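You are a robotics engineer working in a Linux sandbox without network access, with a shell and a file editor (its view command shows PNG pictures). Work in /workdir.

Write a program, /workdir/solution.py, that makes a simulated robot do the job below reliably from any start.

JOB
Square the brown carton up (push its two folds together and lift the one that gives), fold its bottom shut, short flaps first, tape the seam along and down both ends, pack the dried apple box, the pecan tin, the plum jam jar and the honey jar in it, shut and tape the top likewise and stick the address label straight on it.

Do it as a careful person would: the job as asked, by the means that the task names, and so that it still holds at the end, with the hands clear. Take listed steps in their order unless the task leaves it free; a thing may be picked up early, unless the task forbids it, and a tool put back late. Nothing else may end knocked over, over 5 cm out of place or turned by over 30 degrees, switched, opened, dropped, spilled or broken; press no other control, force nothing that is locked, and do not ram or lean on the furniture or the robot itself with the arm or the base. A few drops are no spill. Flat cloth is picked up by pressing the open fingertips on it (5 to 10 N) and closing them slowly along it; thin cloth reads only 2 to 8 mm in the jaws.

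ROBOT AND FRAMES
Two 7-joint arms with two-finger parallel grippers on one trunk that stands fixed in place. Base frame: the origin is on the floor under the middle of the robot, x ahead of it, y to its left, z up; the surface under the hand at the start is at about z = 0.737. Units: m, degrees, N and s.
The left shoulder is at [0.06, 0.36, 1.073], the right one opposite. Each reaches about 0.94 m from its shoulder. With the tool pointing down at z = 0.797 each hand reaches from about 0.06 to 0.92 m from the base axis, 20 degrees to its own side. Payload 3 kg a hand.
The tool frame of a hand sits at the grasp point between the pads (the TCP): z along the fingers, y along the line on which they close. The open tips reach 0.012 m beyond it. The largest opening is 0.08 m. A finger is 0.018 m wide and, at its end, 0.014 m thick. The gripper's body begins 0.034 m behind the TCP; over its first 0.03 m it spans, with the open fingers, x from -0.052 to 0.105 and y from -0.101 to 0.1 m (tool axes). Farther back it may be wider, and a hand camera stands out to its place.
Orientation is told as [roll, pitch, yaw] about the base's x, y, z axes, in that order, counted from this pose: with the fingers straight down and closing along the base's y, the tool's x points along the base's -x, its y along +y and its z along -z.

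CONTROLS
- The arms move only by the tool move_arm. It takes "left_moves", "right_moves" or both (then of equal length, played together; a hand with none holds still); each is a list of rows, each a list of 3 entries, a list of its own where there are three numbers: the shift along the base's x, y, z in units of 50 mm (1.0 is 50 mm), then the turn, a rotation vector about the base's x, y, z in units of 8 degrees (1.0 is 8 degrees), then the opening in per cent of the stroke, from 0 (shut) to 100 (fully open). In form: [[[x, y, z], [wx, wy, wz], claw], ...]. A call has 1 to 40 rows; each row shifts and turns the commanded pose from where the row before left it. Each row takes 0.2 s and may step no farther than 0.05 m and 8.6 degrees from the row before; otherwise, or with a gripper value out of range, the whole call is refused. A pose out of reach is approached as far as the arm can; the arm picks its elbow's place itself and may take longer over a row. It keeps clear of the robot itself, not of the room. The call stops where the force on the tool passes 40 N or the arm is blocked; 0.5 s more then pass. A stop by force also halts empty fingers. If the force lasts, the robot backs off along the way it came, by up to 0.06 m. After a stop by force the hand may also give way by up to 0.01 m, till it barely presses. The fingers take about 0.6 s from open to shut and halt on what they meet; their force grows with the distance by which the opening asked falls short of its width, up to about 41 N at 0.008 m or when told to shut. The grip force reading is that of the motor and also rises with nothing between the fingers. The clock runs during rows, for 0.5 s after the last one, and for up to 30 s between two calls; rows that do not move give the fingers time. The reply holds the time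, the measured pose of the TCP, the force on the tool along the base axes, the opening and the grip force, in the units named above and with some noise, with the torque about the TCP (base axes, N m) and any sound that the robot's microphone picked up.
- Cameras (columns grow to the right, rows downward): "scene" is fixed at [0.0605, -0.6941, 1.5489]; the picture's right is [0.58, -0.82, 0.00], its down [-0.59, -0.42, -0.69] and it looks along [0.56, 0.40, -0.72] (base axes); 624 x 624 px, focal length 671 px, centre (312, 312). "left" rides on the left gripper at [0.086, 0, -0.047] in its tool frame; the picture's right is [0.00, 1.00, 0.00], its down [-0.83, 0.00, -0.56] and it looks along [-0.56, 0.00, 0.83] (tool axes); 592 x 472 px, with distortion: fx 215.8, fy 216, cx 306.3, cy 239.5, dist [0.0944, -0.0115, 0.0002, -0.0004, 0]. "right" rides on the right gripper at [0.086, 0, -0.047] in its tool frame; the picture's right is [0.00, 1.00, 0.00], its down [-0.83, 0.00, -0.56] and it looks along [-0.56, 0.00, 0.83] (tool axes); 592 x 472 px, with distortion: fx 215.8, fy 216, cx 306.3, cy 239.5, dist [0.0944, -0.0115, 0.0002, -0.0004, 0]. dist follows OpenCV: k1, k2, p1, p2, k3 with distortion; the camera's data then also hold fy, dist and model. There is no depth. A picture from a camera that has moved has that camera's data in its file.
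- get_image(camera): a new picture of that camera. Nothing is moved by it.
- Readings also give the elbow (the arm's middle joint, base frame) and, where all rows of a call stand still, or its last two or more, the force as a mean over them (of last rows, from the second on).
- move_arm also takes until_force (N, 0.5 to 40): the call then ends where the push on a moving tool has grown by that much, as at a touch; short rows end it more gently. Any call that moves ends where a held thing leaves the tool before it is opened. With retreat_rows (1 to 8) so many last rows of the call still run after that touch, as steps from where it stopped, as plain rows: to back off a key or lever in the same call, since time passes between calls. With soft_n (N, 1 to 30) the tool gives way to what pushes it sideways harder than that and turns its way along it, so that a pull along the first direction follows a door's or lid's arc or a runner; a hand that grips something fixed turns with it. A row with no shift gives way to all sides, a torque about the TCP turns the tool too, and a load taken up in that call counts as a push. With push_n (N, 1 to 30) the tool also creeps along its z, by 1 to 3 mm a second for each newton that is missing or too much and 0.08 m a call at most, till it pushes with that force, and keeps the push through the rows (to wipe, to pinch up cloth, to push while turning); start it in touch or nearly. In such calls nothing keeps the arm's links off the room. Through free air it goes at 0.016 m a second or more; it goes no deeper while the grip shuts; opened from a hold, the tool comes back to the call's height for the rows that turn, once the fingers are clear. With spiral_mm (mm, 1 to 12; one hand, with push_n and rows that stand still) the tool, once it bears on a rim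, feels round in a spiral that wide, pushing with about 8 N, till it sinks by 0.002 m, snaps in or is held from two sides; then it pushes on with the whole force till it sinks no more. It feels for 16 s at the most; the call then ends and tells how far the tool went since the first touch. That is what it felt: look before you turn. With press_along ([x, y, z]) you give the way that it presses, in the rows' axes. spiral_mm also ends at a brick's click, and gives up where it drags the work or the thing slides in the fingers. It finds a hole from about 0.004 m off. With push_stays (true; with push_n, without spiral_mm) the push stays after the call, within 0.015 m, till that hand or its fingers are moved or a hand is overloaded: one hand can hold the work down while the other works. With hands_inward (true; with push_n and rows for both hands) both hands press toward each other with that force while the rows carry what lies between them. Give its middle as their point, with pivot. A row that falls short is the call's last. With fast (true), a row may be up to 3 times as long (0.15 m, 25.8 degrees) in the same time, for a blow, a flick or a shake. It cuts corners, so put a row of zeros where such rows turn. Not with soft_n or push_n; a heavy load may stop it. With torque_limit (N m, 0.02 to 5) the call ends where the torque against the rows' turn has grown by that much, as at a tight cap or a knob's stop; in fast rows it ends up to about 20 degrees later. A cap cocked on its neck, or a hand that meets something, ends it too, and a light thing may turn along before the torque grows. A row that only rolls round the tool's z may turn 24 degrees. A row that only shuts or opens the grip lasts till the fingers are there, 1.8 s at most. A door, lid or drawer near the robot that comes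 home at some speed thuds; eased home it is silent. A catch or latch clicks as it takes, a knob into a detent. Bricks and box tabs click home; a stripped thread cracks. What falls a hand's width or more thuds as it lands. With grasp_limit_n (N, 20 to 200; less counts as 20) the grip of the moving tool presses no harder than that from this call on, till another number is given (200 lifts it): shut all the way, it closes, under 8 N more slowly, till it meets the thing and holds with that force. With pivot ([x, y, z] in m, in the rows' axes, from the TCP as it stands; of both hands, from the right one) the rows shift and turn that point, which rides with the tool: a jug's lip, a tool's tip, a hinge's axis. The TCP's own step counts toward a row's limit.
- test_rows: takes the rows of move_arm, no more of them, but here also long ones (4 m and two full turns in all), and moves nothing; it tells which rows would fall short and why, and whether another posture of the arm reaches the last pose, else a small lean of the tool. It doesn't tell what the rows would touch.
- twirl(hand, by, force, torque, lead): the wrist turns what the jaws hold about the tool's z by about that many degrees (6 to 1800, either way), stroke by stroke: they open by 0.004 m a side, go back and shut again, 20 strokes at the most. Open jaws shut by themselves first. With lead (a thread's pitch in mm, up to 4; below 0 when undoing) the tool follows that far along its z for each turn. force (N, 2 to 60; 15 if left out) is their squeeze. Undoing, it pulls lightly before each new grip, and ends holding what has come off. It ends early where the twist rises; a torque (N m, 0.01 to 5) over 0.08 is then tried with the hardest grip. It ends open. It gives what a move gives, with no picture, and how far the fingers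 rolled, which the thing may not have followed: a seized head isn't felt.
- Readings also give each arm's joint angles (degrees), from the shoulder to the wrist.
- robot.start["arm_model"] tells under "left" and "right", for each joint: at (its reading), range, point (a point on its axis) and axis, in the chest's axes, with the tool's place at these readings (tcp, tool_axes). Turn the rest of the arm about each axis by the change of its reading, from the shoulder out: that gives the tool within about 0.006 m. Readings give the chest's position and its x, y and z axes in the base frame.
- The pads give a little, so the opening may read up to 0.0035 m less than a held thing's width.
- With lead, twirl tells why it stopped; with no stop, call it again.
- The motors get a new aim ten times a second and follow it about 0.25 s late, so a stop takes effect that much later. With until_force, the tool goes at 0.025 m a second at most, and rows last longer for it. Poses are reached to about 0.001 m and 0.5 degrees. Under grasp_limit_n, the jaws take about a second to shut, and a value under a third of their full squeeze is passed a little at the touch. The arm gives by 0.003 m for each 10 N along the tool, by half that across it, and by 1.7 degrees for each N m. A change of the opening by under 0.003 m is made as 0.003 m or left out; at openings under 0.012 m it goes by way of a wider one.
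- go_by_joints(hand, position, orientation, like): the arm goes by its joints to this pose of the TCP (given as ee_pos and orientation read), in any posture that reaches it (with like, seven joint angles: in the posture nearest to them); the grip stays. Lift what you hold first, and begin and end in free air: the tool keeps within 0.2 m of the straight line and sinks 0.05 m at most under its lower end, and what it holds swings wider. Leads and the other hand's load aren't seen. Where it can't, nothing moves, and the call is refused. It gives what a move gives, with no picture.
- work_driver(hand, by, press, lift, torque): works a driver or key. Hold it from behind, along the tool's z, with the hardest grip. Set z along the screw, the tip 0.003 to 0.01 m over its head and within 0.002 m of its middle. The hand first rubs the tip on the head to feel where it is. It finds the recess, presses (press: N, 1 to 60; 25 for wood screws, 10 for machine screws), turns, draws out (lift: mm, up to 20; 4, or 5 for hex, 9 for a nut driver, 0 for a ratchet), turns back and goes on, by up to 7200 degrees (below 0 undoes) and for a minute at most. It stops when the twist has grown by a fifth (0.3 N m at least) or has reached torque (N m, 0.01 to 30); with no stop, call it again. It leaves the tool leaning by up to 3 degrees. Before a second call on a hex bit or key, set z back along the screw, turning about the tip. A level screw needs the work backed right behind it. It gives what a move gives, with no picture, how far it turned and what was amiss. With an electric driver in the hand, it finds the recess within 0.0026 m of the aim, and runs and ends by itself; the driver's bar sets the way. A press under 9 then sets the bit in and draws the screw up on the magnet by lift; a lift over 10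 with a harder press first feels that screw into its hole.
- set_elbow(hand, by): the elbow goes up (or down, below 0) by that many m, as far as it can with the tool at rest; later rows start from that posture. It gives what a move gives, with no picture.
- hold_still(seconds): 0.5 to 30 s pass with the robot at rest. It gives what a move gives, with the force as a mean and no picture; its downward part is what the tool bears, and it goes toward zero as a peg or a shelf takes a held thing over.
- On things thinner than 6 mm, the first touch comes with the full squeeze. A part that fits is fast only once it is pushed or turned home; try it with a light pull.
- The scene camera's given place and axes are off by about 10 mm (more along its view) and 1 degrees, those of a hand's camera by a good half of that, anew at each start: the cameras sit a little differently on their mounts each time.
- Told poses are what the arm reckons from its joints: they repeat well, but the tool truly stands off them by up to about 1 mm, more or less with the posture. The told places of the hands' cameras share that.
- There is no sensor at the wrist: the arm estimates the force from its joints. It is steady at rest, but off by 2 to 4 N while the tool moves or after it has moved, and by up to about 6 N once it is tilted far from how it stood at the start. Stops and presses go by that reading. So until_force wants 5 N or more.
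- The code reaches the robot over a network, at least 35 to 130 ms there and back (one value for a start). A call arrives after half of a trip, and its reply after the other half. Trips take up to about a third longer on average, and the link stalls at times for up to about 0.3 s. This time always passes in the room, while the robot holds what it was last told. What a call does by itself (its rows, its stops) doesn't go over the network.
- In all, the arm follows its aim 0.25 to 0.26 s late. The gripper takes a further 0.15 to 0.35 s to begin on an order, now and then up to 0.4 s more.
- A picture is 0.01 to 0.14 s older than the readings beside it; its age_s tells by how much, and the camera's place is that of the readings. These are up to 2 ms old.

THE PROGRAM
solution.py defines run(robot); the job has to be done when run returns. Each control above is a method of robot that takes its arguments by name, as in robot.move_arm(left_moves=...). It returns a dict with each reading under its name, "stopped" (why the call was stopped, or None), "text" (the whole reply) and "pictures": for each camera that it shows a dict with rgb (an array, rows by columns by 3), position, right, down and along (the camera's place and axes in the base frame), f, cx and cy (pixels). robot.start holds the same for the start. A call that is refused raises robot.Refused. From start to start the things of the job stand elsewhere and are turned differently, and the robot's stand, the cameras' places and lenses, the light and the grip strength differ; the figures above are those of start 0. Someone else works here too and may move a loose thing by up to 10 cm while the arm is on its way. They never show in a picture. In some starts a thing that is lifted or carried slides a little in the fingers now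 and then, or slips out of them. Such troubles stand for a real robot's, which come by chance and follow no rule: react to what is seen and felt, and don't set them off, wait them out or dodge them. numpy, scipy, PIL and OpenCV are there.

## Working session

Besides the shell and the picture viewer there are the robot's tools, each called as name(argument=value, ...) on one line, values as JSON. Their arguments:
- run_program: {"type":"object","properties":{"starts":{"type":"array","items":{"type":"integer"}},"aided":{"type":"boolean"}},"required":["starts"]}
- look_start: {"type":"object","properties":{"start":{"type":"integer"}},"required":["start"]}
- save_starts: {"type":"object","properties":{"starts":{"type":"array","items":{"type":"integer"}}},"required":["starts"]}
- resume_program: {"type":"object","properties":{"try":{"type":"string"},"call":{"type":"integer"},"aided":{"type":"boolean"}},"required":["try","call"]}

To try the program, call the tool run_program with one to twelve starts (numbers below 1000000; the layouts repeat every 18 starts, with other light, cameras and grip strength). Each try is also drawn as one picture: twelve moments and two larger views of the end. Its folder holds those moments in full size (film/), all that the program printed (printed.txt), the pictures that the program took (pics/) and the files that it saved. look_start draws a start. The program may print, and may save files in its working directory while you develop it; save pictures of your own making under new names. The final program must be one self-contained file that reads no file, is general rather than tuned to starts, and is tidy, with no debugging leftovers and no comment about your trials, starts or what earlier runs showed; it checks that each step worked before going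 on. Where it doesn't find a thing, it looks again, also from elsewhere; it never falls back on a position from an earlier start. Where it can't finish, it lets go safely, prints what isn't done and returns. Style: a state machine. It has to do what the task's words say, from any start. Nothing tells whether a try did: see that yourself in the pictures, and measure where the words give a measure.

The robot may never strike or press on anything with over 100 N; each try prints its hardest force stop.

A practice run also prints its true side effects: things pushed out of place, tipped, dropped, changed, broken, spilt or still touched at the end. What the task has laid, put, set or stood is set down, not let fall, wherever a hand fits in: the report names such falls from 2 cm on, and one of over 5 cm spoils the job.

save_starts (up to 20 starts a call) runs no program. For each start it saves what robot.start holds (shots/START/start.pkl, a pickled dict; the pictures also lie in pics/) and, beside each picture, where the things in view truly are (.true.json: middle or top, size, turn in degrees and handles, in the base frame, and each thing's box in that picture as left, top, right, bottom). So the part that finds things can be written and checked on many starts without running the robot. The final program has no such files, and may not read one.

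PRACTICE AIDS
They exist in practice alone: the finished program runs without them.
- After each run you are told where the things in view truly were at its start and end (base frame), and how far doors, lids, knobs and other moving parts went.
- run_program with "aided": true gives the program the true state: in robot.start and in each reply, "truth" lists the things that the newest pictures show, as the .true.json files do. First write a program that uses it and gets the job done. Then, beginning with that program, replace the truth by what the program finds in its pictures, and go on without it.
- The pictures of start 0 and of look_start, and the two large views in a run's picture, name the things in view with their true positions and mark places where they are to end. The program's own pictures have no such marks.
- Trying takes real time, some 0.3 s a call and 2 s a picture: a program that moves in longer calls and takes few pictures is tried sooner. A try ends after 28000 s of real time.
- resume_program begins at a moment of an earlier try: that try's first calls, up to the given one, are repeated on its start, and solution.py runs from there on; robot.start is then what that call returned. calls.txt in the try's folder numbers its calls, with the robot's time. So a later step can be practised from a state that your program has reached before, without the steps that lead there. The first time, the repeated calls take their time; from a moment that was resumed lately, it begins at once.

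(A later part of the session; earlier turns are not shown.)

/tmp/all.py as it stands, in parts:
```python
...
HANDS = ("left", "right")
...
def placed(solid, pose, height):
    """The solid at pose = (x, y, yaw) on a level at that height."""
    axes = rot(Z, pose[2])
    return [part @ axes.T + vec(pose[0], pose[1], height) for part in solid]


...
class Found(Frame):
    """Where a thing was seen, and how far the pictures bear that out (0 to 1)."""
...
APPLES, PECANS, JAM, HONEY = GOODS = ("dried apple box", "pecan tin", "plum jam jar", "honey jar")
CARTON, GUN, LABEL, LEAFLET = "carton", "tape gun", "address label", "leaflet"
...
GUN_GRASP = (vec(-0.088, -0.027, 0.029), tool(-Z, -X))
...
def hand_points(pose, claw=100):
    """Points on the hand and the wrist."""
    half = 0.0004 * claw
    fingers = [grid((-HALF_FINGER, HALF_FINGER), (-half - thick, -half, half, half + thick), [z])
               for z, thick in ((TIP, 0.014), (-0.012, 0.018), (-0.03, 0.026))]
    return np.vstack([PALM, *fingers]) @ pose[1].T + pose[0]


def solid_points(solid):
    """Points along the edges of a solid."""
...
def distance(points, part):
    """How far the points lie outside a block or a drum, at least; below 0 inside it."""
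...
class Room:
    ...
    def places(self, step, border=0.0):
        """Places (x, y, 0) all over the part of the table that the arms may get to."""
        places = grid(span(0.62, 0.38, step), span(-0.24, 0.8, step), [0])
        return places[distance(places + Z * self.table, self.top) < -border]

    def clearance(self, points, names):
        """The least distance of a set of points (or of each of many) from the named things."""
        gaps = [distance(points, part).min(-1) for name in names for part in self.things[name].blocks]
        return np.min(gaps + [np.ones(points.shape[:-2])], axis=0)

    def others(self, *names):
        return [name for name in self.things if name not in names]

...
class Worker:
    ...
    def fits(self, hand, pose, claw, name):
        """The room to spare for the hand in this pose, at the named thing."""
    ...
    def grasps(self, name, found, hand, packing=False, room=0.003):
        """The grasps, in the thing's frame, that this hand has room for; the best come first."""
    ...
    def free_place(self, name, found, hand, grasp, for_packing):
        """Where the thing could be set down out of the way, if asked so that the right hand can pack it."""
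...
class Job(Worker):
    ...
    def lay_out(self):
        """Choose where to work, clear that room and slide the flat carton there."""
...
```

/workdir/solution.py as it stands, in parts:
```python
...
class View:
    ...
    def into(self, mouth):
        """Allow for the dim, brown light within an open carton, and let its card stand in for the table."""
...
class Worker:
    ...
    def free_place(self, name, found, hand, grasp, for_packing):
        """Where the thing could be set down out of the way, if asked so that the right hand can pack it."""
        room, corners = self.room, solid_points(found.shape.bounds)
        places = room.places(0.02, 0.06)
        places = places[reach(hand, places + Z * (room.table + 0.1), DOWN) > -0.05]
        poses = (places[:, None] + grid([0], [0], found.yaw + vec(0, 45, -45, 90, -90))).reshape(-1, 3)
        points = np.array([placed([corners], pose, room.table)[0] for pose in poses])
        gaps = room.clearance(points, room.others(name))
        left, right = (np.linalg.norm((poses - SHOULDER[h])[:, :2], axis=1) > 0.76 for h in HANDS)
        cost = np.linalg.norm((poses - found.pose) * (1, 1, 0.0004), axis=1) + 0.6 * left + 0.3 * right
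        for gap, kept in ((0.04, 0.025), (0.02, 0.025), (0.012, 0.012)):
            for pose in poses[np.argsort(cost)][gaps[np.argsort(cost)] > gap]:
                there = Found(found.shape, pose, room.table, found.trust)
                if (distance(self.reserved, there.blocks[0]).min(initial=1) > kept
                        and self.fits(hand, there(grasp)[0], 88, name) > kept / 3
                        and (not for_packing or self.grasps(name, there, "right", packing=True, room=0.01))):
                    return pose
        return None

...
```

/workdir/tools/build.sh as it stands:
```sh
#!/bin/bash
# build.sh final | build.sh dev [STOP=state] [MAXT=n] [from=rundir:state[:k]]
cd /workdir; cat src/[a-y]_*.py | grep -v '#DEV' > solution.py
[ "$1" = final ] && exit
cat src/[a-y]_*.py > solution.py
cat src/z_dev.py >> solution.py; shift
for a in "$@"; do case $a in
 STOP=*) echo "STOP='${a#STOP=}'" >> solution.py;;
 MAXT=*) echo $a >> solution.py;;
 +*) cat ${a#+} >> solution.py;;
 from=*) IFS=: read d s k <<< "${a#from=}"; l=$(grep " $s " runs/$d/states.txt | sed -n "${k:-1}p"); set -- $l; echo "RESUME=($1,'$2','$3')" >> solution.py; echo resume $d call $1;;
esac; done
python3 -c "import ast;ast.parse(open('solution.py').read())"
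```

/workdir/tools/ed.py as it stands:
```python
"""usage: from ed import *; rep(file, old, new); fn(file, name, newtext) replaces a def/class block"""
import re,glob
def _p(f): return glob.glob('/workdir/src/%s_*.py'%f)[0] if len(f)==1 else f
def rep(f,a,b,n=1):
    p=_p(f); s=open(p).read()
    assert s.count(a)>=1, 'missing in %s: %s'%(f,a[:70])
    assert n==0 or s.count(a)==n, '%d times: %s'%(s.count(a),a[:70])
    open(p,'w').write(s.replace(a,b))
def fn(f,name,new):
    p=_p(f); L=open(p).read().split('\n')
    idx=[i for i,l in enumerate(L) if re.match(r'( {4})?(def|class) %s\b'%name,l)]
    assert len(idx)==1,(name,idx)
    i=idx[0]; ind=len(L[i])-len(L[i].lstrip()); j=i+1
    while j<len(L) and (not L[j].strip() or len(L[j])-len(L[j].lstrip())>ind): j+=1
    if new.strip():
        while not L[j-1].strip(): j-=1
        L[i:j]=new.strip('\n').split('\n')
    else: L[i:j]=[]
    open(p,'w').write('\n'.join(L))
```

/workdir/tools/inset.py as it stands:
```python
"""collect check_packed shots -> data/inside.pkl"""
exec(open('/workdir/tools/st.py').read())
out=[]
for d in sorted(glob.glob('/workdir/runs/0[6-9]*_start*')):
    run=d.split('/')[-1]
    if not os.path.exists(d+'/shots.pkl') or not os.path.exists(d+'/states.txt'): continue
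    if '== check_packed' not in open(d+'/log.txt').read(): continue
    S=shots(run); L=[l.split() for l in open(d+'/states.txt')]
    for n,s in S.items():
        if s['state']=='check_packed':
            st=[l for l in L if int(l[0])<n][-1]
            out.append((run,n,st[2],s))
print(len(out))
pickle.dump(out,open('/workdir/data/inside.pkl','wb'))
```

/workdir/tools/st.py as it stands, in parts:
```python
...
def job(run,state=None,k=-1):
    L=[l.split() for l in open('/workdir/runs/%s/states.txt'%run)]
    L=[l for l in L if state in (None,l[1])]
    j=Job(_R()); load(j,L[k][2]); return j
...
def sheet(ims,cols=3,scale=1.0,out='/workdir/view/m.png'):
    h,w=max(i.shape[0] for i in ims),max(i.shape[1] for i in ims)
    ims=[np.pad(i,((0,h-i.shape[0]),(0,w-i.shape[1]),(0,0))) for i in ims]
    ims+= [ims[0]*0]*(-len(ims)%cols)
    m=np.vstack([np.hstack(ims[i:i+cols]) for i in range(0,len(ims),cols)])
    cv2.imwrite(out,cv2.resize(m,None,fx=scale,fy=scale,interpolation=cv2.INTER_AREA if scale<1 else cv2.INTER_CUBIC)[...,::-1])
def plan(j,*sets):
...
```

```bash
cd /workdir && grep -n -B8 -A6 "leant" runs/085_start1113/log.txt | cut -c1-200; cat tools/tabs.py; cat src/a_base.py src/b_shapes.py
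```

```text
533-== pack @381 t790 real888
534-#382 >look R 786,-412,1004 F-0,-0,0 w80 ftf-48 lw87 c613,-314,784 y172 t90  
535-#383 pic right
536-   see plum jam jar 0.904,-0.421,-0.765 trust 0.82 shape0 err 4,-1 0.0 
537-#384 >hover R 871,-400,847 F0,-0,-0 w80 ftf-48 lw87 c613,-314,784 y172 t90  
538-#385 pic right
539-   see plum jam jar 0.900,-0.421,-0.221 trust 0.74 shape0 err 0,-1 0.0 
540-#386 >hover R 874,-406,831 F-0,-1,-1 w64 ftf-48 lw87 c613,-314,784 y172 t90  
541:#387 take R 899,-422,777 F0,-0,-1 w64 ftf-61 ltf-7 lw87 c633,-327,788 y178 t90 !! the right forearm leant on something, up to 4 N 
542-    joints -2,70,-2,59,-26,27,-131
543-#388 take R 900,-422,777 F1,-1,-1 w50 ftf-61 ltf-6 lw87 c638,-329,784 y179 t90  
544-    joints -2,70,-2,59,-26,27,-132
545-#389 take R 887,-413,803 F0,-1,-2 w50 ftf-48 lw87 c638,-329,784 y179 t90  
546-    joints -1,63,-3,68,-27,25,-130
547-#390 >put R 689,-32,866 F-1,-1,-2 w50 lw87 c638,-329,784 y179 t90  
"""tabs.py RUN : rectified end walls (near, far) and top from the last tape check and last label look"""
exec(open('/workdir/tools/st.py').read())
log=lambda *a:0
ims=[]
def rect(v,c,pts):
    p=v.project(c.origin+pts@c.axes.T).astype(np.float32)
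    return np.clip(cv2.remap(v.rgb,p[...,0],p[...,1],cv2.INTER_CUBIC),0,255).astype(np.uint8)
for d in sorted(glob.glob('/workdir/runs/%s_*'%sys.argv[1])):
    run=d.split('/')[-1]; j=job(run); S=shots(run); c=j.carton
    T=[s for s in S.values() if s['state']=='tape_top' and s['hand']=='right']
    if len(T)<3: continue
    T=T[-3:-1]
    y,z=np.meshgrid(np.arange(.06,-.06,-.001),np.arange(.115,-.005,-.001))
    row=[rect(view(j,s),c,np.stack([x+0*y,y,z],-1)) for s,x in zip(T,(-HALF_LENGTH,HALF_LENGTH))]
    for r in row:
        for k in range(10,120,10): r[k,:6]=255
    x,y=np.meshgrid(np.arange(-.14,.14,1/600),np.linspace(.1,-.1,120))
    row.append(rect(view(j,list(S.values())[-1]),c,np.stack([x,y,0*x+.105],-1)))
    ims.append(cv2.putText(np.hstack(row),run[9:],(10,115),0,.4,(255,255,0)))
sheet(ims,2,1.5)
"""Erect, pack, tape and label a brown carton with two arms.

The job is a state machine (class Job). Things are found with the two hand cameras
by fitting simple solid models to their outlines; the cameras' mounts are first
calibrated on the flat carton. Units: metres, degrees, newtons.
"""
import contextlib
import itertools

import cv2
import numpy as np
from scipy.spatial.transform import Rotation

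# --------------------------------------------------------------------------- geometry

X, Y, Z = np.eye(3)
DOWN = np.diag([-1.0, 1.0, -1.0])
HANDS = ("left", "right")
SIDE = {"left": 1, "right": -1}


def vec(*values):
    return np.array(values, float)


def unit(v):
    return np.asarray(v, float) / np.linalg.norm(v)


def norm(v):
    return float(np.linalg.norm(v))


def cos(degrees):
    return np.cos(np.radians(degrees))


def sin(degrees):
    return np.sin(np.radians(degrees))


def heading(yaw):
    return vec(cos(yaw), sin(yaw), 0)


def bearing(v):
    return float(np.degrees(np.arctan2(v[1], v[0])))


def wrap(degrees, period=360):
    return (degrees + period / 2) % period - period / 2


def rot(axis, degrees):
    x, y, z = unit(axis)
    k = np.array([[0, -z, y], [z, 0, -x], [-y, x, 0]])
    return np.eye(3) + sin(degrees) * k + (1 - cos(degrees)) * k @ k


def rotvec(matrix):
    return Rotation.from_matrix(matrix).as_rotvec(degrees=True)


def matrix(rotation_vector):
    return cv2.Rodrigues(np.radians(rotation_vector))[0]


def tool(z, x):
    """Tool axes with the fingers along z and the camera's side as near x as it can be."""
    z = unit(z)
    x = unit(x - z * (z @ x))
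    return np.array([x, np.cross(z, x), z]).T


def leaning(toward, degrees):
    """The direction that leans from straight down toward a level direction."""
    return toward * sin(degrees) - Z * cos(degrees)


class Trouble(Exception):
    """A step could not be done."""


class FellShort(Trouble):
    """A hand did not get where it was sent."""


# --------------------------------------------------------------------------- solid models
# A solid is a list of convex parts, each an array of two rings of corners.

LENGTH, WIDTH, BOARD, FLAP = 0.24, 0.17, 0.004, 0.0865
LONG_WALL, SHORT_WALL = 0.101, 0.093
LONG_SLOT, SHORT_SLOT = 0.001, 0.004


def slab(corner, a, b, c):
    ring = np.array([corner, corner + a, corner + a + b, corner + b])
    return np.array([ring, ring + c])


def block(length, width, height, x=0.0, y=0.0, z=0.0):
    return slab(vec(x - length / 2, y - width / 2, z), X * length, Y * width, Z * height)


def drum(radius, height, x=0.0, y=0.0, z=0.0):
    turn = np.arange(0, 360, 18)
    ring = np.stack([x + radius * cos(turn), y + radius * sin(turn), z + 0 * turn], 1)
    return np.array([ring, ring + Z * height])


def resting(solid, axes=np.eye(3)):
    """The solid turned by axes and shifted so that it rests on z = 0."""
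    solid = [part @ axes.T for part in solid]
    lowest = min(part[..., 2].min() for part in solid)
    return [part - Z * lowest for part in solid]


def placed(solid, pose, height):
    """The solid at pose = (x, y, yaw) on a level at that height."""
    axes = rot(Z, pose[2])
    return [part @ axes.T + vec(pose[0], pose[1], height) for part in solid]


def carton(shear=90, lower=(0, 0, 0, 0), upper=(0, 0, 0, 0)):
    """The carton with its seam along x. Flap angles go right, far, left, near; 90 is shut."""
    long_side, short_side = X * LENGTH, heading(shear) * WIDTH
    corner = -(long_side + short_side) / 2
    solid = []
    for i, side in enumerate((long_side, short_side, -long_side, -short_side)):
        height, slot = (SHORT_WALL, SHORT_SLOT) if i % 2 else (LONG_WALL, LONG_SLOT)
        along = unit(side)
        out = vec(along[1], -along[0], 0)
        solid.append(slab(corner - Z * height / 2, side, Z * height, out * BOARD))
        for end, angle in ((-Z, lower[i]), (Z, upper[i])):
            face = out * cos(angle) + end * sin(angle)
            hinge = corner + along * slot + end * height / 2 + (out - face) * BOARD / 2
            reach = (end * cos(angle) - out * sin(angle)) * FLAP
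            solid.append(slab(hinge, side - 2 * slot * along, reach, face * BOARD))
        corner = corner + side
    return solid


def lying_carton(shear):
    return resting(carton(shear), rot(X, 90))
```

```bash
cd /workdir && grep -n "put \|== \|see plum" runs/085_start1113/log.txt | sed -n 1,24p | cut -c1-130; cat > /tmp/p.py <<'E'
exec(open('/workdir/tools/st.py').read())
j=job('085_start1113','lay_out',0)
j.see_carton=lambda *a,**k:0
def mr(*uses):
    room=j.room
    uses += (hand_points(GUN_GRASP), [room.things[GUN].pose]),
    j.reserved = np.vstack([placed([points], spot, room.table)[0] for points, spots in uses for spot in spots])
    raise SystemExit
j.make_room=mr
try: j.lay_out()
except SystemExit: pass
f=j.room.things[JAM]; room=j.room; ok=[]
for hand in HANDS:
    for g in j.grasps(JAM,f,hand)[:3]:
        print(hand,g[1][:,2],j.free_place(JAM,f,hand,g,False)*(1000,1000,1))
g=j.grasps(JAM,f,'right')[0]
for p in room.places(.02,.06):
    for dy in (0,45,-45,90,-90):
        t=Found(f.shape,p+Z*(f.yaw+dy),room.table,1)
        if distance(j.reserved,t.blocks[0]).min()>.025 and room.clearance(solid_points(t.blocks),room.others(JAM))>.02 and j.fits('right',t(g)[0],88,JAM)>.008: ok.append(t.origin); break
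sheet([plan(j,j.reserved,np.array(ok))],1,1.4)
E
python3 /tmp/p.py; rm -f states.txt log.txt
```

```text
1:== survey @0 t0 real0
26:   see plum jam jar 0.883,-0.160,-0.218 trust 0.90 shape0 err 2,-1 0.0 
41:   see plum jam jar 0.883,-0.160,-0.195 trust 0.90 shape0 err 2,-1 0.0 
58:== lay_out @38 t81 real99
68:   see plum jam jar 0.882,-0.161,0.407 trust 0.97 shape0 err 1,-2 0.0 
77:#51 >put L 680,180,793 F0,1,-2 w50 lw2 c733,-280,733 y-114 t0  
78:#52 put L 680,180,763 F0,-1,-1 w50 lw2 c733,-280,733 y-114 t0  
80:#54 put L 680,180,832 F1,1,-1 w70 lw2 c733,-280,733 y-114 t0  
84:   see plum jam jar 0.882,-0.159,0.599 trust 0.76 shape0 err 1,-0 0.0 
92:#62 >put R 886,-414,804 F0,-1,-2 w50 lw2 c733,-280,733 y-114 t0  
94:#63 put R 901,-420,778 F-1,0,-1 w50 lw2 c733,-280,733 y-114 t0  
98:#65 put R 868,-405,838 F-1,-1,-0 w70 lw2 c733,-280,733 y-114 t0  
109:#74 >put L 789,179,781 F-2,2,-0 w54 lw2 c733,-280,733 y-114 t0  
110:#75 put L 802,180,754 F-2,1,-1 w54 lw2 c733,-280,733 y-114 t0  
112:#77 put L 769,179,816 F-2,1,-0 w70 lw2 c733,-280,733 y-114 t0  
117:   see plum jam jar 0.679,0.180,332.785 trust 0.51 shape2 err -221,600 0.0 
121:   see plum jam jar 0.905,-0.421,-0.443 trust 0.81 shape0 err 5,-1 0.0 
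130:== lay_out @89 t195 real226
142:   see plum jam jar 0.679,0.180,332.607 trust 0.51 shape2 err -221,600 0.0 
146:   see plum jam jar 0.904,-0.421,-0.763 trust 0.84 shape0 err 4,-1 0.0 
155:== lay_out @106 t226 real252
167:   see plum jam jar 0.679,0.180,-25.731 trust 0.51 shape1 err -221,600 0.0 
171:   see plum jam jar 0.904,-0.421,-0.532 trust 0.82 shape0 err 4,-1 0.0 
173:== square @116 t247 real269
== lay_out @0 t0 real0
right [ 0.5  0.2 -0.9] [ 900.  -420.   -45.2]
right [ 0.5  0.5 -0.7] [ 900.  -420.   -45.2]
right [ 0.4  0.6 -0.7] [ 900.  -420.   -90.2]
```

View /workdir/view/m.png

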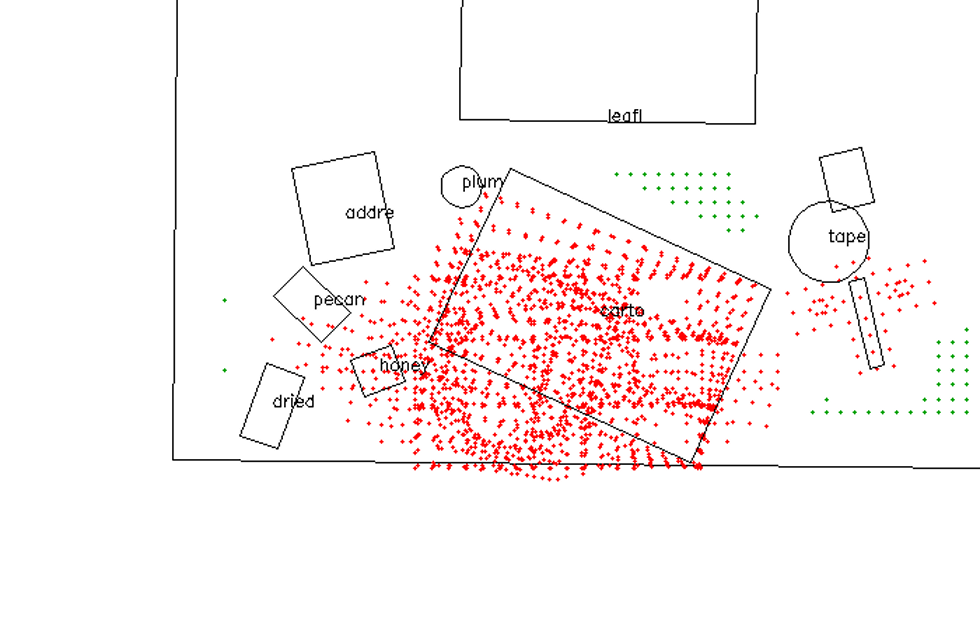

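```bash
cd /workdir/tools && python3 - <<'E'
from ed import *
rep('h','+ 0.6 * left + 0.3 * right\n','+ 0.6 * left + 0.3 * right * (1 + left)\n')
E
cd .. && python3 /tmp/p.py; rm -f states.txt log.txt
tools/build.sh final && python3 -m pyflakes solution.py 2>&1 | head; python3 -c "import ast;ast.parse(open('solution.py').read())"; wc solution.py; grep -n "DEV\|log(\|debug\|open(" solution.py; cp solution.py exp/final_086.py; mkdir -p exp/src_086 && cp src/* exp/src_086/
```

```text
== lay_out @0 t0 real0
right [ 0.5  0.2 -0.9] [ 560.  -660.    -0.2]
right [ 0.5  0.5 -0.7] [ 560.  -660.    -0.2]
right [ 0.4  0.6 -0.7] [ 560.  -660.   -45.2]
python3.13: No module named pyflakes
  2186  12431 106759 solution.py
156:    level = np.log(rgb + 4.0)
```

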